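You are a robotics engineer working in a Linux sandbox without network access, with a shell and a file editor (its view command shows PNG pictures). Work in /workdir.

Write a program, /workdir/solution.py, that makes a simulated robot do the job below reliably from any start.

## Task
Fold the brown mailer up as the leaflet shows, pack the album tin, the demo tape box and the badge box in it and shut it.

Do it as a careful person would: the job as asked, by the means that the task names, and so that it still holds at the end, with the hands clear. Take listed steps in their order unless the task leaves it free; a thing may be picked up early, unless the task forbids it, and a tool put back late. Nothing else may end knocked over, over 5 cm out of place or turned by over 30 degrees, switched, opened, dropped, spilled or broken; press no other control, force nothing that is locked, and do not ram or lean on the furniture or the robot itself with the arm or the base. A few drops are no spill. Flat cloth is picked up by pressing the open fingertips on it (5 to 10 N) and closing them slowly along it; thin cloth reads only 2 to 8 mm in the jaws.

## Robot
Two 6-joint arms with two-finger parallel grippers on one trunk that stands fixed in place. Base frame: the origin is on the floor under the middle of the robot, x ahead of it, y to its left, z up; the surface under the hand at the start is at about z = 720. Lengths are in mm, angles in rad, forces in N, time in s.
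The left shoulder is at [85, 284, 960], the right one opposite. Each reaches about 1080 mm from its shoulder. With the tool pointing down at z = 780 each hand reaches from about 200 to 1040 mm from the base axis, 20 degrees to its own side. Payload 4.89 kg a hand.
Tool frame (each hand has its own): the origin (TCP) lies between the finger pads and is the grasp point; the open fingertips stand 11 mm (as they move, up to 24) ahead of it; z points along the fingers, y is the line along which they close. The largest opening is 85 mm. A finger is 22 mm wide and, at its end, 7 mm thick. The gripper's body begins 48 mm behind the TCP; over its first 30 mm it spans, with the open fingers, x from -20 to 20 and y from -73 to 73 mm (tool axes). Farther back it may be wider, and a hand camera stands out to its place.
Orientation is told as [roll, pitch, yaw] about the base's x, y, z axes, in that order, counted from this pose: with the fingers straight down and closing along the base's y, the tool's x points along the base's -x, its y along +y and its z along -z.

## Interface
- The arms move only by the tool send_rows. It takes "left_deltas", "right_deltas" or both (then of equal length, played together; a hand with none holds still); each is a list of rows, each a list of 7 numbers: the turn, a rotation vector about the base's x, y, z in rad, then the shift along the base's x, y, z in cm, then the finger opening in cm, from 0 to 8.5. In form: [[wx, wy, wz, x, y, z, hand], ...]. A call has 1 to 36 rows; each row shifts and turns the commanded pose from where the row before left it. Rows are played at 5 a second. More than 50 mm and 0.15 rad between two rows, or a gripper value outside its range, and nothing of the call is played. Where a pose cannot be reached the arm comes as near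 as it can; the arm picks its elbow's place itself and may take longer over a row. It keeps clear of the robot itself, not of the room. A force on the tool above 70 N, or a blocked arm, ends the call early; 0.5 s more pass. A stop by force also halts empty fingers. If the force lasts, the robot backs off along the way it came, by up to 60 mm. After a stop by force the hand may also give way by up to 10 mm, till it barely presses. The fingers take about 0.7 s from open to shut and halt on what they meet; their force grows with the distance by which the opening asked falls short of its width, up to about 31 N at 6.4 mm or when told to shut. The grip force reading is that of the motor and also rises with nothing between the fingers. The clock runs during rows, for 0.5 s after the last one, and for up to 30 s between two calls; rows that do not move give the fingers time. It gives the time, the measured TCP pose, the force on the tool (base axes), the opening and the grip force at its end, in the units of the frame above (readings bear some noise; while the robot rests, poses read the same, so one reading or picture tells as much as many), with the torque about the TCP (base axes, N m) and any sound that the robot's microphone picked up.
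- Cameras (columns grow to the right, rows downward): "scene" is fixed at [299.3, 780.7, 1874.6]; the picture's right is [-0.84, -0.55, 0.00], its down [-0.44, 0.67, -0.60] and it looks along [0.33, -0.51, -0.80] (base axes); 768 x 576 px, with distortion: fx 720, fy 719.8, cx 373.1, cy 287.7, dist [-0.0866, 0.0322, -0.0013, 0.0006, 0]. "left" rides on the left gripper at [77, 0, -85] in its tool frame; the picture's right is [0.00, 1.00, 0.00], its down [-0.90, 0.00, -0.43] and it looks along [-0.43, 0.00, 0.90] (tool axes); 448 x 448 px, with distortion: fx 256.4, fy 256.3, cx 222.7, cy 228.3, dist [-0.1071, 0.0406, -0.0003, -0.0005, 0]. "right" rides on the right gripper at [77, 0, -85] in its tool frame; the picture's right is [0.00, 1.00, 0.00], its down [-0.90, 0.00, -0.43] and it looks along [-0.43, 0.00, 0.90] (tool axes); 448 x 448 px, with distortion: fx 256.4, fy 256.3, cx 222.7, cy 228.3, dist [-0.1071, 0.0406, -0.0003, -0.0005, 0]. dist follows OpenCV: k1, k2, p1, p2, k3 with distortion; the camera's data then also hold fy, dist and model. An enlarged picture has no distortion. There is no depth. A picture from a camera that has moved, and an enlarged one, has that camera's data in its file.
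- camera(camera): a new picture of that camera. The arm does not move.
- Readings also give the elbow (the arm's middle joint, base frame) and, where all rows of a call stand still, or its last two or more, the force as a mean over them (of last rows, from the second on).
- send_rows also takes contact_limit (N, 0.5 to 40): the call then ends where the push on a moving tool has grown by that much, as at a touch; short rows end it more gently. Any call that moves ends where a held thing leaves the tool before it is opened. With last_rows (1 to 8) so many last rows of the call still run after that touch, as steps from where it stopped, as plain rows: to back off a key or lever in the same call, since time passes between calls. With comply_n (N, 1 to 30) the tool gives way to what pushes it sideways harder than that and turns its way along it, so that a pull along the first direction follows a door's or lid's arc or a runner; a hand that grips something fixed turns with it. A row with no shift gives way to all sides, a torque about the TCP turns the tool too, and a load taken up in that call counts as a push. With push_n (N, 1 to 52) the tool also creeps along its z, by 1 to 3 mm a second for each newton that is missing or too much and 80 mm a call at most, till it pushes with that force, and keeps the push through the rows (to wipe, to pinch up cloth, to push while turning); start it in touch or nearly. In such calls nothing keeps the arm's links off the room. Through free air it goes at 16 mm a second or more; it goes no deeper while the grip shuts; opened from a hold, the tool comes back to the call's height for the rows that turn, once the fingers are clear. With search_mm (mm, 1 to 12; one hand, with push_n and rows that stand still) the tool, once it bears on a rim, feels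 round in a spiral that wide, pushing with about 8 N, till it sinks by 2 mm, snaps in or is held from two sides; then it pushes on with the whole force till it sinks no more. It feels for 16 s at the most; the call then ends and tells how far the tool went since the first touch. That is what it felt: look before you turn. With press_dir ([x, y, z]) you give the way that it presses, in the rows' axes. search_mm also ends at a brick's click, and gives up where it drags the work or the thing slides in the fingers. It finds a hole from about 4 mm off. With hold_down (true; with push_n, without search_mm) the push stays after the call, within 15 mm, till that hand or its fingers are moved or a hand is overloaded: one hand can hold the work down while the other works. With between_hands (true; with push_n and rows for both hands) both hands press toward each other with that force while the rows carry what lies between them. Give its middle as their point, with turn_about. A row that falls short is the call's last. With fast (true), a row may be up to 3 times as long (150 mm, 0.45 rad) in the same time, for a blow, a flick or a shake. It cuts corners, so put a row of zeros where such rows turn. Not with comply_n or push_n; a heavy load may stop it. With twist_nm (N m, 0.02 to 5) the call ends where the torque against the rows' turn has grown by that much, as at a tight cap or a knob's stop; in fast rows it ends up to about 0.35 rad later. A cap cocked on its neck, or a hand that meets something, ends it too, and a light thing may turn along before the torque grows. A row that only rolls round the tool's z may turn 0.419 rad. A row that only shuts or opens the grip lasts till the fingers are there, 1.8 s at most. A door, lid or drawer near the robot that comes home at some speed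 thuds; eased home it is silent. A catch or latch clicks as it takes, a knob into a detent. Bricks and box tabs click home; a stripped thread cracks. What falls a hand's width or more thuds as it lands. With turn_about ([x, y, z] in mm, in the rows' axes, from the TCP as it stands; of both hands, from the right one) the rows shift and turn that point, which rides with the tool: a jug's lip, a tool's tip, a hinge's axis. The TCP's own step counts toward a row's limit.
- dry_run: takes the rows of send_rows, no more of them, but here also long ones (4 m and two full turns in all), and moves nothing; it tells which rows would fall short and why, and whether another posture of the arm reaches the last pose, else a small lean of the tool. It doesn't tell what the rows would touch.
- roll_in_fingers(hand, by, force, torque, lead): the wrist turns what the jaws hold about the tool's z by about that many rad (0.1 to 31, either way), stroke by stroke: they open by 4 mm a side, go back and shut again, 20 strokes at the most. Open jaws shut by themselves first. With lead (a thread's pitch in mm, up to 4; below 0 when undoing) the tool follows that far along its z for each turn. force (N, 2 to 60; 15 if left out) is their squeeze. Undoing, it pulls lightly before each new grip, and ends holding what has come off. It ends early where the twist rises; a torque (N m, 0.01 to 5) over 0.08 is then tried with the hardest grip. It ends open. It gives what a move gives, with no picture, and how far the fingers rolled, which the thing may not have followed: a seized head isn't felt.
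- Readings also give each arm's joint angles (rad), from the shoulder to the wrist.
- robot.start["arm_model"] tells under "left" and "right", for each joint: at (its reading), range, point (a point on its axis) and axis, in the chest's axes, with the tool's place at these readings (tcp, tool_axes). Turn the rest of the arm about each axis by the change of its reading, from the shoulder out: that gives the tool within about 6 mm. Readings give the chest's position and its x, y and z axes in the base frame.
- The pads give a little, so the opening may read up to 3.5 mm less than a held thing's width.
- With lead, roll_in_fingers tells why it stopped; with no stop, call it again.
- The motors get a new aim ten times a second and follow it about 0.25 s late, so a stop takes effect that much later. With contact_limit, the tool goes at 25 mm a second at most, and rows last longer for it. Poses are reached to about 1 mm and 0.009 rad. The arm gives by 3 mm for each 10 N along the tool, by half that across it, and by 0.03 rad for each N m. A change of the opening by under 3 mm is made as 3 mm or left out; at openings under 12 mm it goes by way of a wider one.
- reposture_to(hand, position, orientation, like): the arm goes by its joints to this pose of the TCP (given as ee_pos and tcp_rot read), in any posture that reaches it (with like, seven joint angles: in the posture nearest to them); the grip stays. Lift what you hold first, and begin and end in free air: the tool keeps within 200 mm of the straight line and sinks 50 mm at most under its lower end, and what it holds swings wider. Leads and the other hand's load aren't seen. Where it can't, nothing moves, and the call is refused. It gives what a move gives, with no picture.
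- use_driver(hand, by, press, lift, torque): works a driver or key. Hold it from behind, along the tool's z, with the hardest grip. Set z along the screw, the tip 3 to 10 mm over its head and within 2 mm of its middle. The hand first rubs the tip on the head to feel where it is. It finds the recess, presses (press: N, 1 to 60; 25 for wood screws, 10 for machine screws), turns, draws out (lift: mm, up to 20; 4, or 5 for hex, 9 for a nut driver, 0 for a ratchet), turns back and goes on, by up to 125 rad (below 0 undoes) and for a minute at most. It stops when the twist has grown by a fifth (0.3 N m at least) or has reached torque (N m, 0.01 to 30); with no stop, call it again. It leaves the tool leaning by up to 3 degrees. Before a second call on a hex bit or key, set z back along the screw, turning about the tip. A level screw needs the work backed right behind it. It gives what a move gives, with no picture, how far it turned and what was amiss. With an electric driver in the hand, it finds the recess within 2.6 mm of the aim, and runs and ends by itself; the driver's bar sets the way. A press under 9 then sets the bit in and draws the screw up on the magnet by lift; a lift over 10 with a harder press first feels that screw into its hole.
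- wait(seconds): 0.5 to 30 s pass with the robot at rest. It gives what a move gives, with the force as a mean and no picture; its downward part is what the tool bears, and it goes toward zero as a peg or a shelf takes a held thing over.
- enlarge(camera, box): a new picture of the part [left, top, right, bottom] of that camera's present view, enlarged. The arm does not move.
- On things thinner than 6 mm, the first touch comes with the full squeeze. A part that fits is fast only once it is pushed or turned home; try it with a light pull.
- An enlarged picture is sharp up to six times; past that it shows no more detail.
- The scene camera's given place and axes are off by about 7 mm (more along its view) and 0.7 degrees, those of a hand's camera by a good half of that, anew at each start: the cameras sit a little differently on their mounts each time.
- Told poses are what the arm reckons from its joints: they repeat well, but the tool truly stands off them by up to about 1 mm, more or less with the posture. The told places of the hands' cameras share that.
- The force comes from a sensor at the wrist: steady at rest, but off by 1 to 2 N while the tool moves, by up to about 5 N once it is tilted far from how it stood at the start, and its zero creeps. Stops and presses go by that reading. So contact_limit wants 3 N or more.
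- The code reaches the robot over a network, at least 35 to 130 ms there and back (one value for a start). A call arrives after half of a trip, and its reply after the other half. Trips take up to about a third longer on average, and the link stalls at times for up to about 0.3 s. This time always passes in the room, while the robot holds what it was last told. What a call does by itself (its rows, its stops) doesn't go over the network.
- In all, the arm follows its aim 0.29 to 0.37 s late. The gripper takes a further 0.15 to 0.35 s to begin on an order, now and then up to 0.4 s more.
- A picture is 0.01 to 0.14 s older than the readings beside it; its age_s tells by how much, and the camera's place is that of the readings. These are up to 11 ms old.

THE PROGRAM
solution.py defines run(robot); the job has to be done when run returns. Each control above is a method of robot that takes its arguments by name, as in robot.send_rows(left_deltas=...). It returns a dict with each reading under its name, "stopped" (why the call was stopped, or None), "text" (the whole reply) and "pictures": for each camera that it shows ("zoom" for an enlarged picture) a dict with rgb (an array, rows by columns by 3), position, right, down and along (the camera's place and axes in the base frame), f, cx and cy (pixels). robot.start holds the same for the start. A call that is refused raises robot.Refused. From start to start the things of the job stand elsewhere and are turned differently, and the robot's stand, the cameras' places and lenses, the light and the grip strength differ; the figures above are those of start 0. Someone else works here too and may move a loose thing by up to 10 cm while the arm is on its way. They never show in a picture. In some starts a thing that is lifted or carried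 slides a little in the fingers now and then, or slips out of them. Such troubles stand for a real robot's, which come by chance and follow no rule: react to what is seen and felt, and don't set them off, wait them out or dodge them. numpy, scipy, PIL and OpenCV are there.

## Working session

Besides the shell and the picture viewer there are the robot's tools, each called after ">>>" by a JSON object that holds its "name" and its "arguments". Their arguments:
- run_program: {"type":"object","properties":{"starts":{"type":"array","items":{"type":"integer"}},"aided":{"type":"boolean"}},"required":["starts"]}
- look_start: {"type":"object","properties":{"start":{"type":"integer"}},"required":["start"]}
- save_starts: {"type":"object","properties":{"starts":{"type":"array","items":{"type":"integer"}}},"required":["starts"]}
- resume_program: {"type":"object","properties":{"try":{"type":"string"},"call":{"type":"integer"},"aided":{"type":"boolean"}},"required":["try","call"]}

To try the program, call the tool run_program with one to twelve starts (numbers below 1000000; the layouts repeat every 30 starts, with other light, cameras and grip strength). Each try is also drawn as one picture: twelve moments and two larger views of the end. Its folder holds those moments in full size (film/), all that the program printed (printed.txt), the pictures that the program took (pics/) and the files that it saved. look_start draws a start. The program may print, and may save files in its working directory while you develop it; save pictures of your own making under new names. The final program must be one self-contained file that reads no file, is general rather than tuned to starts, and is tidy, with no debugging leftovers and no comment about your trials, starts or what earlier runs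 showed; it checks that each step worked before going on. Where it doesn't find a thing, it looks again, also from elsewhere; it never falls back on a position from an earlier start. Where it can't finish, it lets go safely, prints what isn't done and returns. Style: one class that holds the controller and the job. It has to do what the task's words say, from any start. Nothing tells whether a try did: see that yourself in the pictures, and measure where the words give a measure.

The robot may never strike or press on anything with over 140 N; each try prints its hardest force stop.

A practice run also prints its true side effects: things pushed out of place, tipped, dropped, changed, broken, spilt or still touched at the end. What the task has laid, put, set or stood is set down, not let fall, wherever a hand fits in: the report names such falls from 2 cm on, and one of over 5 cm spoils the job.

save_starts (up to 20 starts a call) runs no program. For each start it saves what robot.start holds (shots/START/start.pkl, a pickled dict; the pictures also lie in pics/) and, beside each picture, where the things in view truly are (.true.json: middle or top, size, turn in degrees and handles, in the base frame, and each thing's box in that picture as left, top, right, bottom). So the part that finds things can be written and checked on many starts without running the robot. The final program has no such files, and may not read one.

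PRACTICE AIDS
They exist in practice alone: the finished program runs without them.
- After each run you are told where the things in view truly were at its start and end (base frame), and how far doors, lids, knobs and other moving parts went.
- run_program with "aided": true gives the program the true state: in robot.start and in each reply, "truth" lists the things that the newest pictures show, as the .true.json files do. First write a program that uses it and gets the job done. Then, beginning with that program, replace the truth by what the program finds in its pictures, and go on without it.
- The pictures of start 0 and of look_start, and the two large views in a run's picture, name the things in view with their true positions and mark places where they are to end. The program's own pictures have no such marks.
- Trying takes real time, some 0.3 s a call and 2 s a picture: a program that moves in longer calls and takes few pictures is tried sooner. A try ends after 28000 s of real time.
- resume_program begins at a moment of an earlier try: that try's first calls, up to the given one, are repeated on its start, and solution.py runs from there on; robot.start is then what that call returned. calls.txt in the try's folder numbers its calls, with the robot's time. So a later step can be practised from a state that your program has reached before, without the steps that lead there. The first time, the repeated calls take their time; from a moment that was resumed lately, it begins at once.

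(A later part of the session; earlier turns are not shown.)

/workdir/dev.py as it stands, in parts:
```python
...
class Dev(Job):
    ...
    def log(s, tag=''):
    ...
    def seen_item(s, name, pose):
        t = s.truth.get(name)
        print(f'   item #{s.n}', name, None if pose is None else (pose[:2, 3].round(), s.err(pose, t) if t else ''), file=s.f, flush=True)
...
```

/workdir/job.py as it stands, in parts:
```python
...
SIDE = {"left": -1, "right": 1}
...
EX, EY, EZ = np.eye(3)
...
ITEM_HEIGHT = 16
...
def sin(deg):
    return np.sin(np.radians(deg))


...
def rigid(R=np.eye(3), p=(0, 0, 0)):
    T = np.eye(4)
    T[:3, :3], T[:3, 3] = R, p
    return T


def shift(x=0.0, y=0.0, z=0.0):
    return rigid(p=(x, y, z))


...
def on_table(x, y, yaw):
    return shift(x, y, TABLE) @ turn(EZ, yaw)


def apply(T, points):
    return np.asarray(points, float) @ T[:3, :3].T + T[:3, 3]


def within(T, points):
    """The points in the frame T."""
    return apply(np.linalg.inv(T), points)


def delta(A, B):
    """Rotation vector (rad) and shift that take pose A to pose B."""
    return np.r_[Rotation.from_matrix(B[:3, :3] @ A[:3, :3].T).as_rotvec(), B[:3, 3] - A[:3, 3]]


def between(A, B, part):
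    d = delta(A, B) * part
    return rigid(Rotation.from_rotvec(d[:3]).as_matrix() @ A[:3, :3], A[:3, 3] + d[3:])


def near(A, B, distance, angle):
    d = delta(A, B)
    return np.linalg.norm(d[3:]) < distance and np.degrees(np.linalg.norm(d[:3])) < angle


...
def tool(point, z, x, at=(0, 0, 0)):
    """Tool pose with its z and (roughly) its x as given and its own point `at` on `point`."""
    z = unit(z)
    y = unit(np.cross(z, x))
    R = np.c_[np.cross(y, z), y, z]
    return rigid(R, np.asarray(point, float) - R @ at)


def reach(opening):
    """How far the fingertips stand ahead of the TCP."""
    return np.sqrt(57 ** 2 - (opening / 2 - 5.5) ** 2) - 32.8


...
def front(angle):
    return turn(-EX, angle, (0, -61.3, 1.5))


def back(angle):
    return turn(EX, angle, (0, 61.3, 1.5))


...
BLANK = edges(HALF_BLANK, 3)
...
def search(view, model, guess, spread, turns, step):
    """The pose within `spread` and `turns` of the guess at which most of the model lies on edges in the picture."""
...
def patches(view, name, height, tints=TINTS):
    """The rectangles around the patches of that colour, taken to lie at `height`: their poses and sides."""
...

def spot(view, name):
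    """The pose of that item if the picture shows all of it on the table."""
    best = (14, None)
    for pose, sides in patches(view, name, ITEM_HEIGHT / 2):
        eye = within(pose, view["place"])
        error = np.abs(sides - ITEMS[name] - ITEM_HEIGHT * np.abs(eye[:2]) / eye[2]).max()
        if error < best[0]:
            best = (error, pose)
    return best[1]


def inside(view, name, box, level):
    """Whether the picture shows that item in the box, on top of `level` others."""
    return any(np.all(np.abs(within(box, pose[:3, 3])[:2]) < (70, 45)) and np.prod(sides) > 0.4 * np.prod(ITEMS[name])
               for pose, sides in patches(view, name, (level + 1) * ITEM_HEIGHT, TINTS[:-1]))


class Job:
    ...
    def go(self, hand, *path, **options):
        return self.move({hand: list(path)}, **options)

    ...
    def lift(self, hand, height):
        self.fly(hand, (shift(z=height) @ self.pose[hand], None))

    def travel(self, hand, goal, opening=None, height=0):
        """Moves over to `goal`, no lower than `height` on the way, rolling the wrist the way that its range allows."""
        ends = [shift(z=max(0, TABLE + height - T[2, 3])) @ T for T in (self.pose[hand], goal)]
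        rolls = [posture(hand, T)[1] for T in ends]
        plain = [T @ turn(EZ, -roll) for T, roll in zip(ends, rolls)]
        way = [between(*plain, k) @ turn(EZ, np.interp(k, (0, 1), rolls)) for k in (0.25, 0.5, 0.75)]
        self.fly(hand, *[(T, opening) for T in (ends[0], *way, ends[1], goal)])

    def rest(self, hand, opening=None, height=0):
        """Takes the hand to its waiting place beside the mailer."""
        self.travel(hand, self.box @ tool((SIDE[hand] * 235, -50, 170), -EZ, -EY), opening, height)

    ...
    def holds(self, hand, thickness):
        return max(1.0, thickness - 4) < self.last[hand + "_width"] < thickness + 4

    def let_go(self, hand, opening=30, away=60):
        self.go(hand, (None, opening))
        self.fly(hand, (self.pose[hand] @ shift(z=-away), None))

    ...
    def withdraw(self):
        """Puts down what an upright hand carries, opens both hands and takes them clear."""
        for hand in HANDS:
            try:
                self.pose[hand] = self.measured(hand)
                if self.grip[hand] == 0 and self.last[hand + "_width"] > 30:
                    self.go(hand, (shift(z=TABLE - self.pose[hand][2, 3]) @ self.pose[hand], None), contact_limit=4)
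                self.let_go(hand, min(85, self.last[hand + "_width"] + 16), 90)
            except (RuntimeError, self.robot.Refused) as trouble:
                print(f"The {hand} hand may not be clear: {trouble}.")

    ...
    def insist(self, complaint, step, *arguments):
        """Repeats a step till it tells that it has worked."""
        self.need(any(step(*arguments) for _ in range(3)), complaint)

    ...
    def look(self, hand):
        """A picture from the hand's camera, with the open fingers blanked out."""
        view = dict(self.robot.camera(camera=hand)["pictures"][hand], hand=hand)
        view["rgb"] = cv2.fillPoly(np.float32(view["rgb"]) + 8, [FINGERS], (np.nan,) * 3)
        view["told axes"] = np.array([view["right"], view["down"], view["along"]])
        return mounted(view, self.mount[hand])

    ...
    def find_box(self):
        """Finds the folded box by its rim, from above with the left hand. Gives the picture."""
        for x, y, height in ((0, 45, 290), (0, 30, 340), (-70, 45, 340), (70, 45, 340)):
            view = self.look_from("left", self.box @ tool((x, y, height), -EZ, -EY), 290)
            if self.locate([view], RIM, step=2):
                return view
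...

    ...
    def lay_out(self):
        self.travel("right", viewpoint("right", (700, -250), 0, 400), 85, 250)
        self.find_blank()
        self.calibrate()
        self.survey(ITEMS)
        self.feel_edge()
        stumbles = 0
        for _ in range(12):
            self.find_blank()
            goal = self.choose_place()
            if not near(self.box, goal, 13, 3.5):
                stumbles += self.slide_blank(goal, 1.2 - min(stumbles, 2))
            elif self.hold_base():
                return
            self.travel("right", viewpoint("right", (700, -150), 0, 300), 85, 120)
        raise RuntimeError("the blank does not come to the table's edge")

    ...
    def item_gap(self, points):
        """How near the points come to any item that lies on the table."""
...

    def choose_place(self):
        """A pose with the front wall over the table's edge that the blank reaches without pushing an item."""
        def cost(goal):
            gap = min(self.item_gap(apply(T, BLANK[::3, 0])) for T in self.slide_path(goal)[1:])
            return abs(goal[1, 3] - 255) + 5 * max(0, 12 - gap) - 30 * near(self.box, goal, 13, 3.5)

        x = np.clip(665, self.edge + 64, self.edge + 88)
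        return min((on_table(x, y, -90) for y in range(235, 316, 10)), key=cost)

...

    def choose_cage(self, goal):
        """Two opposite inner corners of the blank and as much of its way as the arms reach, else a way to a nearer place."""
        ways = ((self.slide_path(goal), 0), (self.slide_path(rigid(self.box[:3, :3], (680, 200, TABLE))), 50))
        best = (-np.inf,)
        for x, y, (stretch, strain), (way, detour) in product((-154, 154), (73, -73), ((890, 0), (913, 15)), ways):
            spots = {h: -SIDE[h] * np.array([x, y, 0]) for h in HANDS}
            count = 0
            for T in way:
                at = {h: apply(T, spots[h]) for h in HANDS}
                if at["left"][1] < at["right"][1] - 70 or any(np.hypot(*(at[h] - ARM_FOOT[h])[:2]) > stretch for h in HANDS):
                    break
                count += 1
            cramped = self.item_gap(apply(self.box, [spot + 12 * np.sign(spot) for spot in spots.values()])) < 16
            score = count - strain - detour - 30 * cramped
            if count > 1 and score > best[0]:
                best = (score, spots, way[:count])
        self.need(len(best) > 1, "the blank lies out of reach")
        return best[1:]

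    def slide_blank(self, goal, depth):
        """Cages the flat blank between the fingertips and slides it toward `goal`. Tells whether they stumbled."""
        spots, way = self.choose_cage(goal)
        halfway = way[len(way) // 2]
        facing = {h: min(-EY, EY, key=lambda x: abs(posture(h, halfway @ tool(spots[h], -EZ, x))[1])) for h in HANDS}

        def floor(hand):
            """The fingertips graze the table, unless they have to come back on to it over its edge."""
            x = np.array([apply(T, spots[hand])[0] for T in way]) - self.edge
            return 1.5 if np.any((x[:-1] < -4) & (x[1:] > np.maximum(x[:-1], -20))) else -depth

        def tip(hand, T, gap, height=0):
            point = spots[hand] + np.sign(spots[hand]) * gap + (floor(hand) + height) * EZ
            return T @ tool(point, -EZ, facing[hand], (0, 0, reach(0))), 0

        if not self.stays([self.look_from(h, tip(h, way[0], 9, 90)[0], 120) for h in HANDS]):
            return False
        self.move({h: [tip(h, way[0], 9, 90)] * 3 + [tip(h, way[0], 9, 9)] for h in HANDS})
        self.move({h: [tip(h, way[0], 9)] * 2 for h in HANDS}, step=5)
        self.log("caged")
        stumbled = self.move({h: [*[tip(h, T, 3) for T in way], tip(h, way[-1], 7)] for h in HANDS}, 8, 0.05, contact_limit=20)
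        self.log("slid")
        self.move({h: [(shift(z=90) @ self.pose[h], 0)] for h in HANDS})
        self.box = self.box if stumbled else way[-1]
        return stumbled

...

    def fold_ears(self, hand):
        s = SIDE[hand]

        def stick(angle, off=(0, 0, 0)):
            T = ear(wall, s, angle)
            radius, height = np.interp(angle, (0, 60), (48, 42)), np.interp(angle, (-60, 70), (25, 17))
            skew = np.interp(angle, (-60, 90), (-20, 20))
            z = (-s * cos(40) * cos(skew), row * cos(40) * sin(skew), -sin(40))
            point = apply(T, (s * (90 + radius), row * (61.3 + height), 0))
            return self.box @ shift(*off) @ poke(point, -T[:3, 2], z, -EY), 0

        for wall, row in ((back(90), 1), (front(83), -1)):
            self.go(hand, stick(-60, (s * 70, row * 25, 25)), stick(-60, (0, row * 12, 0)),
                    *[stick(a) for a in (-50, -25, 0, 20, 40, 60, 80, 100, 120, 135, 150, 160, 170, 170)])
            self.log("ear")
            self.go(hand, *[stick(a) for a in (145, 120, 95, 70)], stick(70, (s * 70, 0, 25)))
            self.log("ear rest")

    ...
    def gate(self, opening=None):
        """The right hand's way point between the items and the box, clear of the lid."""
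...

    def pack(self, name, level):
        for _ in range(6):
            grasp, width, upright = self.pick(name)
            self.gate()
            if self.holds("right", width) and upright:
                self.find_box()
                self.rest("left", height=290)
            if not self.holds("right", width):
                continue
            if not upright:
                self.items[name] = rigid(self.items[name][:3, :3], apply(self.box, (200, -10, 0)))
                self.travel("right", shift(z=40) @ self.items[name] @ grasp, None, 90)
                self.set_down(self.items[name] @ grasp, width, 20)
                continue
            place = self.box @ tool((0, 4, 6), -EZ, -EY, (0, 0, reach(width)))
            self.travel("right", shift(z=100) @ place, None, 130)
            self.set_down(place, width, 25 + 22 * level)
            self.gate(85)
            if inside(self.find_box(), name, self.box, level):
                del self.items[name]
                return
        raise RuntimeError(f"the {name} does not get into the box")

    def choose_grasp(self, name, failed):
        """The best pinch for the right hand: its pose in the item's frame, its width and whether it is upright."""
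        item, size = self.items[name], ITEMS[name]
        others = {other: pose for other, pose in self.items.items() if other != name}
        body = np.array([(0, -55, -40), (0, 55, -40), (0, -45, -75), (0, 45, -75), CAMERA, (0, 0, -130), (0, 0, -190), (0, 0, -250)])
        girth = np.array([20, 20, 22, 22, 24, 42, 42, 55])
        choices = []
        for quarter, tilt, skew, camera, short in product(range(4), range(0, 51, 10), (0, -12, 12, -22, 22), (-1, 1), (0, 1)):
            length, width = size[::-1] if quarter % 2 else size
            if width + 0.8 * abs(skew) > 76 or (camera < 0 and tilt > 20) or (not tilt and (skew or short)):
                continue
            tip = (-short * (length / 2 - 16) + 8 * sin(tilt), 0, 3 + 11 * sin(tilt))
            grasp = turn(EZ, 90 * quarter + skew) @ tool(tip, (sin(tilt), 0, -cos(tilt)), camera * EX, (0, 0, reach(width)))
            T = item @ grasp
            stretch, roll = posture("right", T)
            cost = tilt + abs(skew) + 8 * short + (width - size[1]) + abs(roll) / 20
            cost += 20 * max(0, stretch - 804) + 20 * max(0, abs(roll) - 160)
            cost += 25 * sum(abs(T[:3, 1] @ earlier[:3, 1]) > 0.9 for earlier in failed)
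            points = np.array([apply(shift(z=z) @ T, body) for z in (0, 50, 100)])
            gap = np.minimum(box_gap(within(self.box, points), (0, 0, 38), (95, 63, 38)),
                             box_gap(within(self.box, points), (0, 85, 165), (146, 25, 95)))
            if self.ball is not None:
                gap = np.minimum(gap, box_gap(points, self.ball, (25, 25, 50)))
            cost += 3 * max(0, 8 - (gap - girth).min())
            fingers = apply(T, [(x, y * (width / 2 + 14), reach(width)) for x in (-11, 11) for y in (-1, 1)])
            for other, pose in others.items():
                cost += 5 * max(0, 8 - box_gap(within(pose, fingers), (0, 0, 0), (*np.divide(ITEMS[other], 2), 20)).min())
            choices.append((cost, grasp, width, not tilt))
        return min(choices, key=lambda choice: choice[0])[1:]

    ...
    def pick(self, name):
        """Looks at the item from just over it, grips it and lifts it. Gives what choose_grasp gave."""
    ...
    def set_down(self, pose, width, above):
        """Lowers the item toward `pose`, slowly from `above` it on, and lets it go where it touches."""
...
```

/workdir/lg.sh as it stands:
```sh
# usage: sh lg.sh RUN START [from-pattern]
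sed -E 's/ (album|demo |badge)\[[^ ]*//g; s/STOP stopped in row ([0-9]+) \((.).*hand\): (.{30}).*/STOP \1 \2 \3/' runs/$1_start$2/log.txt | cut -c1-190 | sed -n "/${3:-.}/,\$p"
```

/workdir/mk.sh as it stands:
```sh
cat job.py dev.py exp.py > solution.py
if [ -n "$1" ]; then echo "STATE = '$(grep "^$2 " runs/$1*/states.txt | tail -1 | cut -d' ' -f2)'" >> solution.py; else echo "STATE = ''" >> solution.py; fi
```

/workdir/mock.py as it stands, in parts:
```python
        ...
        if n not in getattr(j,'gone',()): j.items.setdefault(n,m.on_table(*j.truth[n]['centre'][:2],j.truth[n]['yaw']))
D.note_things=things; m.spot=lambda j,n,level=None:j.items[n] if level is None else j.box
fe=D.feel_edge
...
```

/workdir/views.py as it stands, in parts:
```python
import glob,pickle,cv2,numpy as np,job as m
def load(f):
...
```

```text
truly, parts that move: brown mailer left front ear turns from 90 (shut) to 0 (open) degrees: -0 at the start, -78.9 to -0 on the way, -38.5 at the end; brown mailer left outer wall turns from 90 (shut) to 0 (open) degrees: 0 at the start, 0 to 2.4 on the way, 2.4 at the end; brown mailer left wall top turns from 90 (shut) to 0 (open) degrees: 0 at the start, 0 to 7.5 on the way, 7.5 at the end; brown mailer front wall turns from 90 (shut) to 0 (open) degrees: 0 at the start, 0 to 161.9 on the way, 81.5 at the end; brown mailer left inner wall turns from 90 (shut) to 0 (open) degrees: 0 at the start, 0 to 0 on the way, -0 at the end; brown mailer left back ear turns from 90 (shut) to 0 (open) degrees: 0 at the start, -1.1 to 0 on the way, -1 at the end; brown mailer back wall turns from 90 (shut) to 0 (open) degrees: -0 at the start, -0.1 to 135.3 on the way, 79.2 at the end; brown mailer right front ear turns from 90 (shut) to 0 (open) degrees: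 -0 at the start, -78.9 to 155.4 on the way, 89.3 at the end
Stopped: the right wall's tabs do not click home. Not done: the side walls, packing, the lid's flap and wings, shutting the lid.

start 18: the program crashed; ended at 370 s after 155 calls; force stops 0; side effects: none; picture: runs/046_start18/film.png
truly, at the start (base frame, mm): brown mailer middle [707.0, 262.0, 721.0], turned -74.0 degrees; album tin middle [778.0, -88.0, 728.0], turned 127.0 degrees; brown mailer inside top [711.0, 263.0, 723.0], turned -74.0 degrees; demo tape box middle [991.0, 32.0, 728.0], turned 142.0 degrees; badge box middle [662.0, -81.0, 728.0], turned -93.0 degrees; brown mailer left wall top middle [660.0, 425.0, 721.0], turned to 0.0 degrees (shut 90.0, open 0.0); brown mailer left outer wall middle [671.0, 387.0, 721.0], turned to 0.0 degrees (shut 90.0, open 0.0); brown mailer left front ear middle [582.0, 348.0, 721.0], turned to -0.0 degrees (shut 90.0, open 0.0); brown mailer left inner wall middle [650.0, 463.0, 721.0], turned to 0.0 degrees (shut 90.0, open 0.0); brown mailer left back ear middle [768.0, 402.0, 721.0], turned to 0.0 degrees (shut 90.0, open 0.0); brown mailer front wall middle [614.0, 235.0, 721.0], turned to 0.0 degrees (shut 90.0, open 0.0); brown mailer back wall middle [802.0, 289.0, 721.0], turned to -0.0 degrees (shut 90.0, open 0.0); red-dot key middle [728.0, -255.0, 730.0], turned -87.0 degrees; brown mailer left lid wing middle [864.0, 421.0, 721.0], turned to 0.0 degrees (shut 90.0, open 0.0); black-dot key middle [723.0, -320.0, 730.0], turned -92.0 degrees; brown mailer right front ear middle [647.0, 122.0, 721.0], turned to -0.0 degrees (shut 90.0, open 0.0)
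truly, at the end (base frame, mm): brown mailer middle [681.0, 215.0, 721.0], turned -90.0 degrees; album tin middle [684.0, 214.0, 731.0], turned 179.0 degrees; brown mailer inside top [685.0, 215.0, 723.0], turned -90.0 degrees; demo tape box middle [991.0, 32.0, 728.0], turned 142.0 degrees; badge box middle [684.0, 215.0, 747.0], turned 180.0 degrees; brown mailer tuck flap middle [774.0, 215.0, 944.0], turned to 0.1 degrees (shut 90.0, open 0.0); brown mailer lid middle [755.0, 215.0, 853.0], turned to -12.5 degrees (shut 90.0, open 0.0); trackball ball middle [926.0, -143.0, 744.0], turned -8.0 degrees; odds dish middle [926.0, -143.0, 729.0], turned 3.0 degrees; brown mailer right lid wing middle [755.0, 106.0, 853.0], turned to -0.6 degrees (shut 90.0, open 0.0); brown mailer left lid wing middle [755.0, 324.0, 853.0], turned to 0.0 degrees (shut 90.0, open 0.0); brown mailer right wall top middle [681.0, 125.0, 795.0], turned to 86.9 degrees (shut 90.0, open 0.0); brown mailer left wall top middle [681.0, 305.0, 795.0], turned to 89.2 degrees (shut 90.0, open 0.0); brown mailer back wall middle [742.0, 215.0, 758.0], turned to 90.3 degrees (shut 90.0, open 0.0); brown mailer right inner wall middle [681.0, 129.0, 759.0], turned to 92.6 degrees (shut 90.0, open 0.0); brown mailer left back ear middle [714.0, 305.0, 757.0], turned to 89.6 degrees (shut 90.0, open 0.0)
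truly, parts that move: brown mailer left wall top turns from 90 (shut) to 0 (open) degrees: 0 at the start, 0 to 99.4 on the way, 89.2 at the end; brown mailer left outer wall turns from 90 (shut) to 0 (open) degrees: 0 at the start, 0 to 90.3 on the way, 89.6 at the end; brown mailer left front ear turns from 90 (shut) to 0 (open) degrees: -0 at the start, -78.8 to 167.3 on the way, 89.5 at the end; brown mailer left inner wall turns from 90 (shut) to 0 (open) degrees: 0 at the start, 0 to 107.3 on the way, 90.2 at the end; brown mailer left back ear turns from 90 (shut) to 0 (open) degrees: 0 at the start, -2.8 to 169.1 on the way, 89.6 at the end; brown mailer front wall turns from 90 (shut) to 0 (open) degrees: 0 at the start, -0.1 to 161.9 on the way, 89.2 at the end; brown mailer back wall turns from 90 (shut) to 0 (open) degrees: -0 at the start, -0.1 to 137.5 on the way, 90.3 at the end; brown mailer left lid wing turns from 90 (shut) to 0 (open) degrees: 0 at the start, -0.5 to 0.3 on the way, 0 at the end
Traceback (most recent call last):
  File "solution.py", line 1080, in run
    Dev(robot).run()
    ~~~~~~~~~~~~~~^^
  File "solution.py", line 289, in run
    step()
    ~~~~^^
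  File "solution.py", line 783, in pack_all
    self.pack(name, level)
    ~~~~~~~~~^^^^^^^^^^^^^
  File "solution.py", line 792, in pack
    grasp, width, upright = self.pick(name)
                            ~~~~~~~~~^^^^^^
  File "solution.py", line 866, in pick
    failed += [pose @ grasp] * stayed
              ~~~~~~~~~~~~~~~^~~~~~~~
TypeError: can't multiply sequence by non-int of type 'numpy.bool'
```

```bash
cd /workdir; for s in 14 18 0 12 15; do echo == $s; sh lg.sh 046 $s | tail -5; done; echo; sed -E 's/ (demo |badge)\[[^ ]*//g; s/STOP stopped in row ([0-9]+) \((.).*hand\): (.{30}).*/STOP \1 \2 \3/' runs/046_start17/log.txt | cut -c1-190
```

```text
== 14
   STOP 10 r the force on the tool changed 
#149 set t356 Rw45.2 M[1,-1,1],-91,0
   see #154 [686. 216.] [305]/[324] err[0.6,-1.0] -0.0
#154 packed t366 M[1,-1,1],-91,0
   item #157 demo tape box (array([937.,  32.]), 'err[-3.5,2.4] 0.4')
== 18
   STOP 10 r the force on the tool changed 
#147 set t351 Rw45.1 M[-0,0,1],-90,0
   see #152 [681. 215.] [304]/[324] err[-0.4,0.5] 0.3
#152 packed t361 M[-0,0,1],-90,0
   item #155 demo tape box (array([992.,  32.]), 'err[0.6,0.3] 0.4')
== 0
   see #134 [642. 249.] [300]/[324] err[0.3,-0.2] 1.2
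#134 packed t315 M[0,-0,1],-90,0 lid=-11
   item #137 demo tape box (array([809., -10.]), 'err[-1.4,-0.7] 0.8')
   STOP 5 r the force on the tool changed 
#141 lifted t326 M[0,-0,1],-90,0
== 12
   see #137 [645. 249.] [274]/[324] err[-0.2,-0.1] 0.5
#137 packed t326 M[-0,-0,1],-90,0 lid=-11
   item #140 demo tape box (array([ 729., -101.]), 'err[0.8,0.7] 1.0')
#143 pinch right 0.0 20.2 t337 RF[-1,-0,3] M[-0,-0,1],-90,0
#145 lifted t341 M[-0,-0,1],-90,0
== 15
   see #136 [680. 217.] [303]/[324] err[1.3,0.8] 0.8
#136 packed t324 M[1,1,1],-90,0 Rt=84 lid=-11
   item #139 badge box (array([777., -69.]), 'err[-0.3,-1.5] 0.7')
#142 pinch right 0.0 17.5 t335 M[1,1,1],-90,0
#144 lifted t338 M[1,1,1],-90,0

   see #3 [720. 256.] [332]/[418] err[2.2,-2.7] 0.1
   see #15 [718. 253.] [265, 319, 249, 232, 247]/[370, 452, 344, 318, 306] [-0.1 -0.1 -0.1 -4.3  1.  -6.4  0.6  0.  -0.4 -1.5  3.3 13.7] err[-0.2,0.1] 0.2
   STOP 11 r the force on the tool changed 
#20 edge 598 t59 M[-0,0,1],-72,0 album[214,-143,8],86,0
   see #23 [718. 253.] [335]/[452] err[-0.2,0.0] 0.2
   see #27 [717. 253.] [98, 99]/[161, 139] err[0.0,0.7] 0.4
#29 caged t78 LF[-0,-1,3] M[-0,0,1],-72,0
#30 slid t84 LF[1,-3,5] Lerr2 M[-16,-39,2],-87,0 album[208,-181,8],107,0
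   see #34 [677. 256.] [303]/[447] err[0.1,-1.0] -0.1
#38 pressed t105 LF[-2,-4,18] M[0,-1,1],-87,0 album[253,-82,8],107,0
   see #39 [677. 254.] [126]/[158] err[-1.8,-0.4] -0.1
#43 front t118 LF[-3,1,19] RF[8,-19,30] Rerr17 M[0,1,1],-87,0 F=162 rfe=-79 lfe=-79
#44 rest t120 LF[-3,-1,19] M[0,1,1],-87,0 rfe=-39 F=87 lfe=-39
#47 pinch right 3.3 23.1 t126 LF[-3,-2,20] M[0,1,1],-87,0 F=84
#50 rolled t136 LF[2,1,-2] M[12,1,56],-87,22 Ro=10 Rt=5 Ri=4 rbe=1
#52 pinch left 3.0 22.6 t139 LF[2,2,-2] M[12,1,56],-87,22
#53 back t144 LF[1,2,6] Lerr3 RF[3,-3,0] M[1,-2,2],-86,0 album[254,-87,8],108,0 lid=-35 rw=1 B=135 Ro=-0 rbe=-1
#57 pinch left 3.0 22.7 t149 LF[2,2,-2] M[0,1,4],-87,2 F=86 lid=-10 B=90 Rt=1 lbe=-1
   STOP 4 l the force on the tool changed 
#60 level t154 LF[2,2,-2] M[0,0,2],-87,0 F=84 B=92
#62 ear t162 LF[2,3,-3] M[0,-3,2],-87,0 album[255,-90,8],110,0 rbe=172 B=89 lid=-7 rw=-2 Ri=1
#63 ear rest t164 LF[2,1,-2] M[-0,-4,2],-87,0 rbe=89
#64 ear t169 LF[2,1,-3] M[-1,-7,2],-88,0 rfe=155 F=78 lid=-6 B=87
#65 ear rest t171 LF[2,1,-2] M[-0,-7,2],-87,0 rfe=80
#66 front rest t175 LF[2,1,-2] M[0,-2,2],-87,0 lid=-8 F=87 B=90
#69 under t182 LF[4,2,0] M[-5,-4,37],-87,13
#71 opened t186 LF[1,2,1] M[-1,-4,1],-88,0 Ri=5 Rt=5 Ro=64 rfe=84
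   STOP 28 r the held thing left the tool; 
#73 bend 150 t193 M[-2,-4,2],-88,0 Ri=76 Ro=90 Rt=72 rfe=90 F=83
#74 bend 160 t195 Lerr2 Rerr2 M[-3,-4,2],-88,0 Ri=85 Rt=74
#75 bend 170 t196 Lerr2 RF[3,-1,-0] M[-2,-4,3],-88,1 Ri=95
#76 bend 180 t198 Lerr2 RF[2,-1,-2] Rerr2 Rw11.8 M[-1,-4,4],-87,2 Ri=108 Rt=69 lid=-7
#77 pinch right 10.4 22.7 t199 RF[1,-0,-3] Rw10.4 M[-1,-6,5],-87,3 Ri=111
#81 palm t205 LF[3,2,-3] Lerr2 RF[6,-8,30] Rerr16 Rw9.2 M[-1,-4,2],-87,0
   STOP 5 r the force on the tool changed 
#83 palm open t209 LF[2,1,-3] M[0,-3,2],-87,0 Ri=106
#84 seated t210 LF[3,2,-2] M[2,-4,2],-87,1 Ri=108 Rt=65
#88 palm t215 LF[2,1,-4] Lerr2 RF[6,-8,28] Rerr15 Rw9.2 M[-0,-4,2],-87,0 Ri=112 Rt=68
   STOP 5 r the force on the tool changed 
#90 palm open t218 LF[3,1,-3] M[-0,-4,1],-87,0 Ri=107 Rt=70
#91 seated t220 LF[3,1,-2] M[2,-4,2],-87,1 Rt=65 B=90
#95 palm t225 LF[3,2,-4] RF[4,-9,27] Rerr15 Rw9.2 M[-0,-4,2],-87,0 Ri=112 Rt=68
   STOP 5 r the force on the tool changed 
#97 palm open t229 LF[2,2,-3] RF[-0,-0,3] M[1,-4,2],-87,0 Ri=108 Rt=70
#98 seated t230 LF[3,1,-2] M[3,-4,2],-87,0 Rt=64
```

View /workdir/runs/046_start17/film.png

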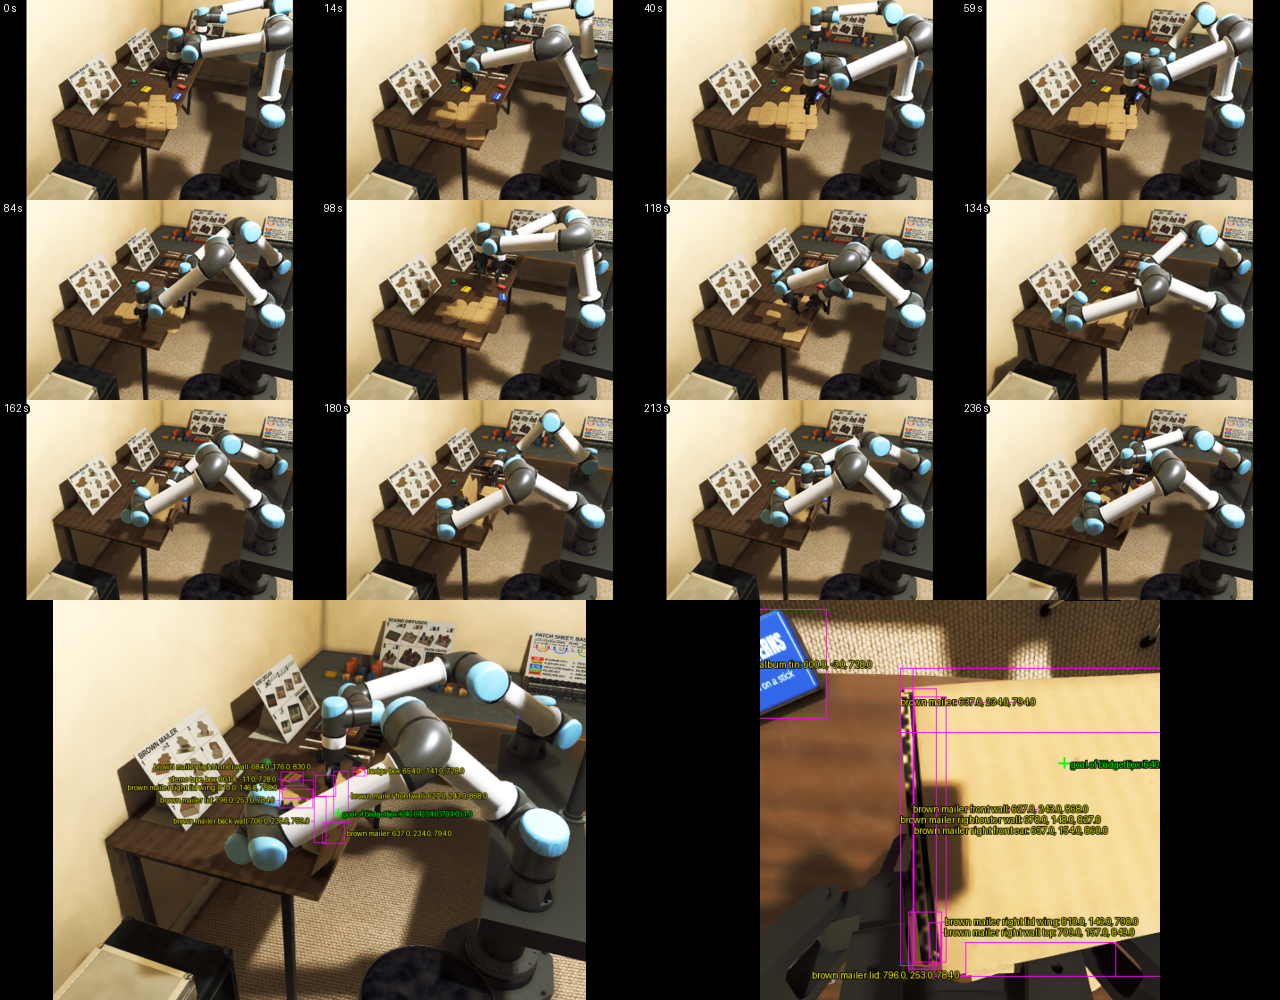

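```bash
cd /workdir && cat > side.py <<'E'
import sys,glob,pickle,re
for d in sorted(glob.glob('runs/'+sys.argv[1])):
    L=open(d+'/log.txt').read().split('\n'); cur={}; o=''; k=0
    for l in L:
        for a,b in re.findall(r' (\w+)=(-?\d+)',l): cur[a]=b
        M=re.search(r'M\[[^\]]*\],-?\d+,\d+',l); M=M.group(0) if M else ''
        H='R' if k==0 else 'L'
        if ' level ' in l: o+=f" {M}"
        if ' pinch right' in l and not o: o=f"g{l.split()[4]}"
        if ' opened ' in l: o+=f" |{H} F{cur['F']} B{cur['B']} e{cur.get(H.lower()+'fe')},{cur.get(H.lower()+'be')} {M}"
        if re.search(' bend 1[5678]0',l): o+=f" {cur[H+'t']}/{cur[H+'i']}"
        if 'bend 150' in l: o+=f"(F{cur['F']})"
        if re.search(' palm t',l): o+=f" p{cur[H+'t']}"
        if ' seated ' in l:
            o+=f" s{cur[H+'t']}"
            if int(cur[H+'t'])>78: k+=1; o+='\n          ' if k==1 else ''
    print(d[5:].replace('_start','s').ljust(7),o)
E
python3 side.py '04[36]_start*'; grep -n "^20 \|^23 " runs/046_start17/states.txt | head -1 | python3 -c "
import sys,pickle
s=pickle.loads(bytes.fromhex(sys.stdin.read().split()[1])); print({k:v[:2,3].round() for k,v in s['items'].items()})"
```

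```text
043s10  g29.2 M[2,-2,2],-88,0 |R F87 B90 e85,89 M[1,-4,2],-88,0 92/56(F85) 94/66 86/80 69/109 p76 s87
           |L F88 B90 e87,87 M[0,-2,4],-88,0 100/50(F88) 100/60 95/68 69/110 p81 s90
043s4   
043s6   g17.1 M[-2,-2,1],-87,0 |R F87 B90 e85,89 M[-3,-4,2],-88,0 92/57(F85) 93/66 89/76 69/109 p79 s86
           |L F88 B90 e87,87 M[-0,-2,2],-87,0 100/49(F88) 100/60 97/66 69/108 p82 s89
043s7   g38.8 M[1,-1,2],-92,0 |R F87 B89 e85,89 M[1,-3,2],-91,0 83/66(F84) 88/73 70/106 70/109 p73 s86
           |L F88 B89 e86,88 M[1,-1,2],-91,0 100/50(F88) 100/61 92/72 70/108 p81 s90
043s8   g17.4 M[2,-1,2],-92,0 |R F87 B89 e86,90 M[1,-4,2],-92,0 96/54(F85) 97/61 96/67 70/107 p80 s87
           |L F88 B90 e87,88 M[0,-2,2],-92,0 100/49(F88) 100/58 97/66 72/102 p81 s87
043s9   g32.1 M[-2,-1,2],-87,0 |R F87 B90 e85,87 M[-3,-3,2],-88,0 91/58(F84) 93/67 88/78 70/108 p77 s87
           |L F88 B90 e87,88 M[0,-2,3],-87,0 99/49(F88) 99/59 96/68 70/107 p82 s90
046s0   g25.8 M[-0,-2,2],-88,0 |R F87 B88 e85,90 M[-0,-6,2],-88,0 85/67(F84) 89/70 84/83 69/108 p79 s86
           |L F88 B89 e87,90 M[-0,-5,2],-89,0 100/48(F88) 100/60 89/77 70/107 p82 s90
046s10  g29.2 M[2,-1,2],-88,0 |R F87 B90 e85,89 M[1,-3,2],-88,0 90/61(F84) 92/68 87/80 69/108 p71 s86
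           |L F88 B90 e87,89 M[-0,-3,2],-88,0 100/49(F88) 100/59 95/68 69/109 p76 s89
046s11  g26.9 M[-3,-2,2],-91,0 |R F87 B90 e85,88 M[-4,-4,2],-91,0 92/57(F85) 94/66 88/78 70/108 p71 s86
           |L F88 B90 e86,88 M[-1,0,2],-91,0 100/50(F88) 100/60 94/70 69/109 p80 s89
046s12  g22.1 M[-1,-0,2],-87,0 |R F86 B90 e85,89 M[-1,-4,2],-87,0 88/60(F84) 90/69 90/76 72/102 p77 s86
           |L F88 B90 e87,88 M[1,-1,3],-87,1 100/48(F88) 100/59 97/65 71/103 p82 s90
046s13  g20.7 M[1,-1,2],-89,0 |R F87 B89 e85,89 M[-0,-4,2],-89,0 90/59(F84) 92/68 90/74 70/108 p71 s86
           |L F88 B90 e87,88 M[1,-3,2],-89,0 99/49(F88) 99/60 97/66 94/70 p81 s88
046s14  g29.7 M[0,-1,1],-88,0 |R F87 B90 e85,87 M[-1,-3,1],-88,0 90/61(F84) 91/69 73/100 69/109 p71 s86
           |L F88 B91 e87,88 M[0,1,3],-88,0 99/49(F88) 99/58 91/73 70/106 p81 s90
046s15  g17.3 M[1,-3,2],-91,0 |R F87 B89 e85,90 M[0,-6,2],-92,0 87/62(F84) 90/70 88/78 72/101 p78 s86
           |L F88 B90 e87,88 M[0,-1,2],-92,0 99/48(F88) 99/58 98/65 73/100 p81 s89
046s16  g22.7 M[0,-1,2],-88,0 |R F87 B89 e85,89 M[0,-4,1],-88,0 90/57(F84) 93/66 90/75 70/105 p78 s87
           |L F88 B89 e87,88 M[-1,-2,2],-88,0 99/50(F88) 99/59 97/65 70/106 p82 s90
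046s17  g23.1 M[0,0,2],-87,0 |R F87 B90 e84,89 M[-1,-4,1],-88,0 72/76(F83) 74/85 74/95 69/108 p69 s65 p68 s65 p68 s64
046s18  g36.5 M[0,-1,2],-88,0 |R F87 B90 e86,88 M[-1,-3,2],-88,0 99/49(F86) 99/60 88/77 70/107 p80 s87
           |L F88 B90 e87,88 M[0,-2,2],-87,0 99/48(F88) 99/61 89/77 70/107 p81 s89
046s3   g19.0 M[1,-2,2],-88,0 |R F87 B89 e85,89 M[1,-5,2],-88,0 90/58(F84) 92/68 90/74 72/102 p77 s86
           |L F88 B89 e87,88 M[1,-2,2],-88,0 99/49(F88) 99/59 98/65 73/101 p82 s90
046s4   g16.0 M[0,-2,2],-87,0 |R F87 B88 e85,90 M[0,-5,1],-87,0 90/56(F84) 92/68 87/79 71/104 p80 s86
           |L F88 B90 e88,88 M[-0,-0,3],-87,1 98/48(F88) 98/60 94/69 69/109 p81 s90
{'album tin': array([650.,   5.]), 'demo tape box': array([904., -10.]), 'badge box': array([ 657., -142.])}
```

```bash
cd /workdir && python3 - <<'E'
s=open('job.py').read()
a=s.index('    def choose_place(self):'); b=s.index('    def choose_cage(')
s=s[:a]+'''    def plan_slide(self):
        """The blank's way, clear of the items, to a place where its front wall hangs over the table's edge."""
        x = np.clip(665, self.edge + 64, self.edge + 88)
        plans = []
        for y, swerve in product(range(235, 326, 10), (0, 25, 50)):
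            way = self.slide_path(on_table(x, y, -90), swerve)
            crowding = sum(max(0, 10 - self.item_gap(apply(T, BLANK[::3, 0]))) for T in way[1:])
            plans.append((abs(y - 255) + swerve / 2 + 8 * crowding - 30 * self.arrived(way), way))
        return min(plans, key=lambda plan: plan[0])[1]

    def arrived(self, way):
        return near(self.box, way[-1], 13, 3.5)

    def slide_path(self, goal, swerve=0):
        """A way to `goal` that may swerve to the left. A long turn is made farther in, where both arms reach it well."""
        angle = np.degrees(abs(delta(self.box, goal)[2]))
        start, end, inner = self.box[:3, 3], goal[:3, 3], goal[:3, 3] + (690 - goal[0, 3], -40, 0)
        knots, places = ((0, 20 / angle, 1 - 35 / angle, 1), (start, inner, inner, end)) if angle > 56 else ((0, 1), (start, end))
        return [shift(y=swerve * sin(180 * part))
                @ rigid(between(self.box, goal, part)[:3, :3], [np.interp(part, knots, axis) for axis in np.transpose(places)])
                for part in np.linspace(0, 1, int(10 + angle / 8))]

'''+s[b:]
s=s.replace('''    def choose_cage(self, goal):''','''    def choose_cage(self, plan):''')
s=s.replace("ways = ((self.slide_path(goal), 0), (","ways = ((plan, 0), (")
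s=s.replace('''    def slide_blank(self, goal, depth):
        """Cages the flat blank between the fingertips and slides it toward `goal`. Tells whether they stumbled."""
        spots, way = self.choose_cage(goal)''','''    def slide_blank(self, plan, depth):
        """Cages the flat blank between the fingertips and slides it along the plan. Tells whether they stumbled."""
        spots, way = self.choose_cage(plan)''')
s=s.replace('''            goal = self.choose_place()
            if not near(self.box, goal, 13, 3.5):
                stumbles += self.slide_blank(goal, 1.2 - min(stumbles, 2))
''','''            plan = self.plan_slide()
            if not self.arrived(plan):
                stumbles += self.slide_blank(plan, 1.2 - min(stumbles, 2))
''')
s=s.replace('''    def fold_ears(self, hand):
        s = SIDE[hand]
''','''    def fold_ears(self, hand):
        """Bends both ears of a side far over. The first front ear takes more, as its wall still gives way."""
        s = SIDE[hand]
''')
s=s.replace('''        for wall, row in ((back(90), 1), (front(83), -1)):
''','''        for wall, row, most in ((back(90), 1, 172), (front(83), -1, 180 + 6 * s)):
''')
s=s.replace("(-50, -25, 0, 20, 40, 60, 80, 100, 120, 135, 150, 160, 170, 170)","(-50, -25, 0, 20, 40, 60, 80, 100, 120, 135, 150, 160, most - 5, most, most)")
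s=s.replace('''                failed += [pose @ grasp] * stayed
''','''                failed = [*failed, pose @ grasp] if stayed else []
''')
s=s.replace('''self.let_go(hand, min(85, self.last[hand + "_width"] + 16), 90)''','''self.let_go(hand, min(85, self.last[hand + "_width"] + 50), 90)''')
open('job.py','w').write(s)
E
cat > t14.py <<'E'
import numpy as np,job as m,json,time
for n in range(20):
    t=json.load(open(f'shots/{n}/pics/000_scene.true.json')); t=t if isinstance(t,list) else t['things']; d={k['name']:k for k in t}
    j=m.Job.__new__(m.Job); j.items={k:m.on_table(*d[k]['centre'][:2],d[k]['yaw']) for k in m.ITEMS if k in d}; j.edge=d['red-dot key']['centre'][0]-130
    j.box=m.on_table(*d['brown mailer']['centre'][:2],d['brown mailer']['yaw']); o=''; t0=time.time()
    for i in range(8):
        p=j.plan_slide()
        if j.arrived(p): break
        sp,way=j.choose_cage(p); j.box=way[-1]
        o+=f" ->{j.box[:2,3].round()} {len(way)}/{len(p)} ymax{max(T[1,3] for T in way):.0f} gap{min(j.item_gap(m.apply(T,m.BLANK[:,0])) for T in way):.0f}"
    print(n,j.edge,o,f'{time.time()-t0:.1f}s')
E
python3 t14.py; sh mk.sh; python3 mock.py 17 c 598 | cut -c1-170
```

```text
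0 548.0  ->[636. 255.] 11/11 ymax255 gap34 0.4s
1 548.0  ->[636. 255.] 11/11 ymax255 gap77 0.4s
2 598.0  ->[665. 255.] 11/11 ymax255 gap16 0.4s
3 548.0  ->[636. 255.] 10/10 ymax255 gap38 0.4s
4 548.0  ->[690. 215.] 8/20 ymax215 gap82 ->[636. 255.] 16/16 ymax255 gap43 0.8s
5 548.0  ->[636. 285.] 11/11 ymax298 gap9 0.4s
6 598.0  ->[665. 255.] 12/12 ymax255 gap34 0.4s
7 548.0  ->[636. 255.] 16/16 ymax274 gap26 0.4s
8 598.0  ->[665. 255.] 12/12 ymax255 gap19 0.4s
9 548.0  ->[636. 255.] 12/12 ymax255 gap30 0.4s
10 498.0  ->[586. 255.] 12/12 ymax255 gap54 0.4s
11 598.0  ->[665. 255.] 12/12 ymax276 gap56 0.4s
12 548.0  ->[636. 255.] 13/13 ymax255 gap13 0.4s
13 598.0  ->[665. 255.] 10/10 ymax255 gap48 0.3s
14 598.0  ->[665. 255.] 12/12 ymax255 gap23 0.4s
15 598.0  ->[665. 255.] 11/11 ymax255 gap20 0.4s
16 548.0  ->[636. 255.] 13/13 ymax255 gap78 0.4s
17 598.0  ->[665. 315.] 12/12 ymax317 gap10 0.4s
18 598.0  ->[665. 255.] 11/11 ymax262 gap55 0.4s
19 598.0  ->[665. 255.] 11/11 ymax255 gap17 0.4s
front        t91 Rz=-16 grip=15 
set          t258  R:base(pad-5)
locate       t267  R:base(pad-2)Traceback (most recent call last):
  File "/workdir/mock.py", line 87, in <module>
    m.run(R); print('box',JOB[0].box[:2,3].round(),'t',round(R.t))
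    ~~~~~^^^
  File "/workdir/solution.py", line 1086, in run
    Dev(robot).run()
    ~~~~~~~~~~~~~~^^
  File "/workdir/solution.py", line 289, in run
    step()
    ~~~~^^
  File "/workdir/mock.py", line 86, in <lambda>
    D.pack_all=lambda j:(log(j,'packing'),pa(j))
                                          ~~^^^
  File "/workdir/solution.py", line 789, in pack_all
    self.pack(name, level)
    ~~~~~~~~~^^^^^^^^^^^^^
  File "/workdir/solution.py", line 814, in pack
    if inside(self.find_box(), name, self.box, level):
       ~~~~~~^^^^^^^^^^^^^^^^^^^^^^^^^^^^^^^^^^^^^^^^
  File "/workdir/solution.py", line 265, in inside
    return any(np.all(np.abs(within(box, pose[:3, 3])[:2]) < (70, 45)) and np.prod(sides) > 0.4 * np.prod(ITEMS[name])
               for pose, sides in patches(view, name, (level + 1) * ITEM_HEIGHT, TINTS[:-1]))
  File "/workdir/solution.py", line 266, in <genexpr>
    for pose, sides in patches(view, name, (level + 1) * ITEM_HEIGHT, TINTS[:-1]))
                       ~~~~~~~^^^^^^^^^^^^^^^^^^^^^^^^^^^^^^^^^^^^^^^^^^^^^^^^^^^
  File "/workdir/solution.py", line 240, in patches
    tint = np.nan_to_num(-np.diff(np.log(cv2.GaussianBlur(view["rgb"], (3, 3), 0))), nan=0.4)
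                                                          ~~~~^^^^^^^
TypeError: 'Dev' object is not subscriptable
```

```bash
cd /workdir && python3 - <<'E'
s=open('job.py').read()
a=s.index('    def pack(self, name, level):'); b=s.index('    def choose_grasp(')
s=s[:a]+'''    def pack(self, name, level):
        """Brings an item into the box. One that lies too far for an upright grip is first put down beside the box."""
        for _ in range(6):
            grasp, width, upright = self.pick(name)
            self.gate()
            if not self.holds("right", width):
                continue
            if not upright:
                self.items[name] = rigid(self.items[name][:3, :3], apply(self.box, (200, -10, 0)))
                self.travel("right", shift(z=40) @ self.items[name] @ grasp, None, 90)
                self.set_down(self.items[name] @ grasp, width, 20)
                continue
            self.insist(f"the {name} does not go into the box", self.stow, name, width, level)
            self.gate(85)
            if inside(self.find_box(), name, self.box, level):
                del self.items[name]
                return
        raise RuntimeError(f"the {name} does not get into the box")

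    def stow(self, name, width, level):
        """Sets the item down in the box, allowing for how it sits in the fingers. Tells whether the hand is empty then."""
        self.find_box()
        self.rest("left", height=290)
        place = self.box @ tool((0, 4, 6), -EZ, -EY, (0, 0, reach(width)))
        self.travel("right", shift(z=100) @ place, None, 130)
        pose = spot(self.look("right"), name, 111)
        self.seen_item(name, pose)
        if pose is not None and self.holds("right", width):
            place = place @ shift(x=-within(self.pose["right"], pose[:3, 3])[0])
            self.go("right", (shift(z=100) @ place, None))
        above = 25 + 22 * level
        if self.holds("right", width) and self.go("right", (shift(z=above) @ place, None), step=5, contact_limit=6):
            self.lift("right", 80)
            self.gate()
            return False
        self.set_down(place, width, above)
        return True

'''+s[b:]
s=s.replace('''def spot(view, name):
    """The pose of that item if the picture shows all of it on the table."""
    best = (14, None)
    for pose, sides in patches(view, name, ITEM_HEIGHT / 2):
        eye = within(pose, view["place"])
''','''def spot(view, name, height=ITEM_HEIGHT / 2):
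    """The pose of that item, with its middle at that height, if the picture shows all of it."""
    best = (14, None)
    for pose, sides in patches(view, name, height):
        eye = within(pose, view["place"]) - height * EZ
''')
open('job.py','w').write(s)
s=open('mock.py').read()
s=s.replace("m.spot=lambda j,n,level=None:j.items[n] if level is None else j.box","m.spot=lambda j,n,h=None:j.items[n] if h is None else None; m.inside=lambda *a:True")
open('mock.py','w').write(s)
E
sh mk.sh; python3 mock.py 17 cv 598 | cut -c1-170; python3 mock.py 19 x | cut -c1-170; python3 t11.py | tail -3
```

```text
front        t91 Rz=-16 grip=15 
   grasp album tin [211. -36.  23.] w 53 tilt 0 [613. -61.]
   grasp demo tape box [229. 218.  24.] w 56 tilt 10 [802. -66.]
   grasp badge box [357. -29.  24.] w 46 tilt 0 [543.  35.]
   grasp album tin [211. -36.  23.] w 53 tilt 0 [613. -61.]
set          t261  R:base(pad-5)
locate       t270  R:base(pad-2)
   grasp badge box [357. -29.  24.] w 46 tilt 0 [543.  35.]
set          t296  R:base(pad-5)
locate       t305  R:base(pad-2)
   grasp demo tape box [229. 218.  24.] w 56 tilt 10 [802. -66.]
   grasp demo tape box [200. -10.  23.] w 56 tilt 0 [640. -57.]
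set          t356  R:base(pad-5)
locate       t365  R:base(pad-1)
pinch right  t372  R:rfe(pad-2) R:Ro(pad-4) R:Rt(knu-3) R:Ri(pad-5)
pinch left 3 t378  L:tk(knu-7)
flap rest    t383  L:tk(knu-8,cpl-8,pad-5) L:lid(back-2,inn-6,knu-8,pad-5)
pinch left 3 t404  L:tk(pad-4)
wing         t411  R:rw(pad-5) R:lid(pad2) R:tk(cpl0)
wing rest    t413  R:rw(inn-8,knu-8,pad-4)
pinch right  t435  R:tk(pad-4)
wing         t442  L:lw(pad-5) L:lid(pad2) L:tk(cpl1)
wing rest    t444  L:lw(inn-8,knu-8,pad-4)
forward (128 t465  L:tk(pad-4,inn-2)
bent (141,11 t475  R:B(pad0) R:lid(inn2) L:lid(pad-5,knu-4) L:tk(pad-5,knu-5,inn-7)
bent (157,10 t477  L:lid(pad-5,inn-7) L:tk(pad2,inn-7)
left         t481  R:lid(pad-4) L:F(pad4) L:lid(pad4)
lowered      t483  R:lid(pad-5,inn-7,knu-7) R:tk(pad4,knu0,inn-4) R:rw(back3,knu-7)
pressed [np. t485  R:lid(pad-4)
The mailer is folded, packed and shut.
box [683. 216.] t 493
front        t91 Rz=-16 grip=15 
The mailer is folded, packed and shut.
box [677. 221.] t 499
FALSE new shots/19right badge box [950.  29.] [937.0, 50.0, 728.0]
miss old shots/39right demo tape box [array([58.,  9.]), array([95., 49.])]
{'old': [225, 2, 2], 'new': [227, 0, 2]} {'old': (array([2.6, 1.3]), array([17.6, 24.1])), 'new': (array([2.6, 1.3]), array([17.6, 24.1]))}
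```

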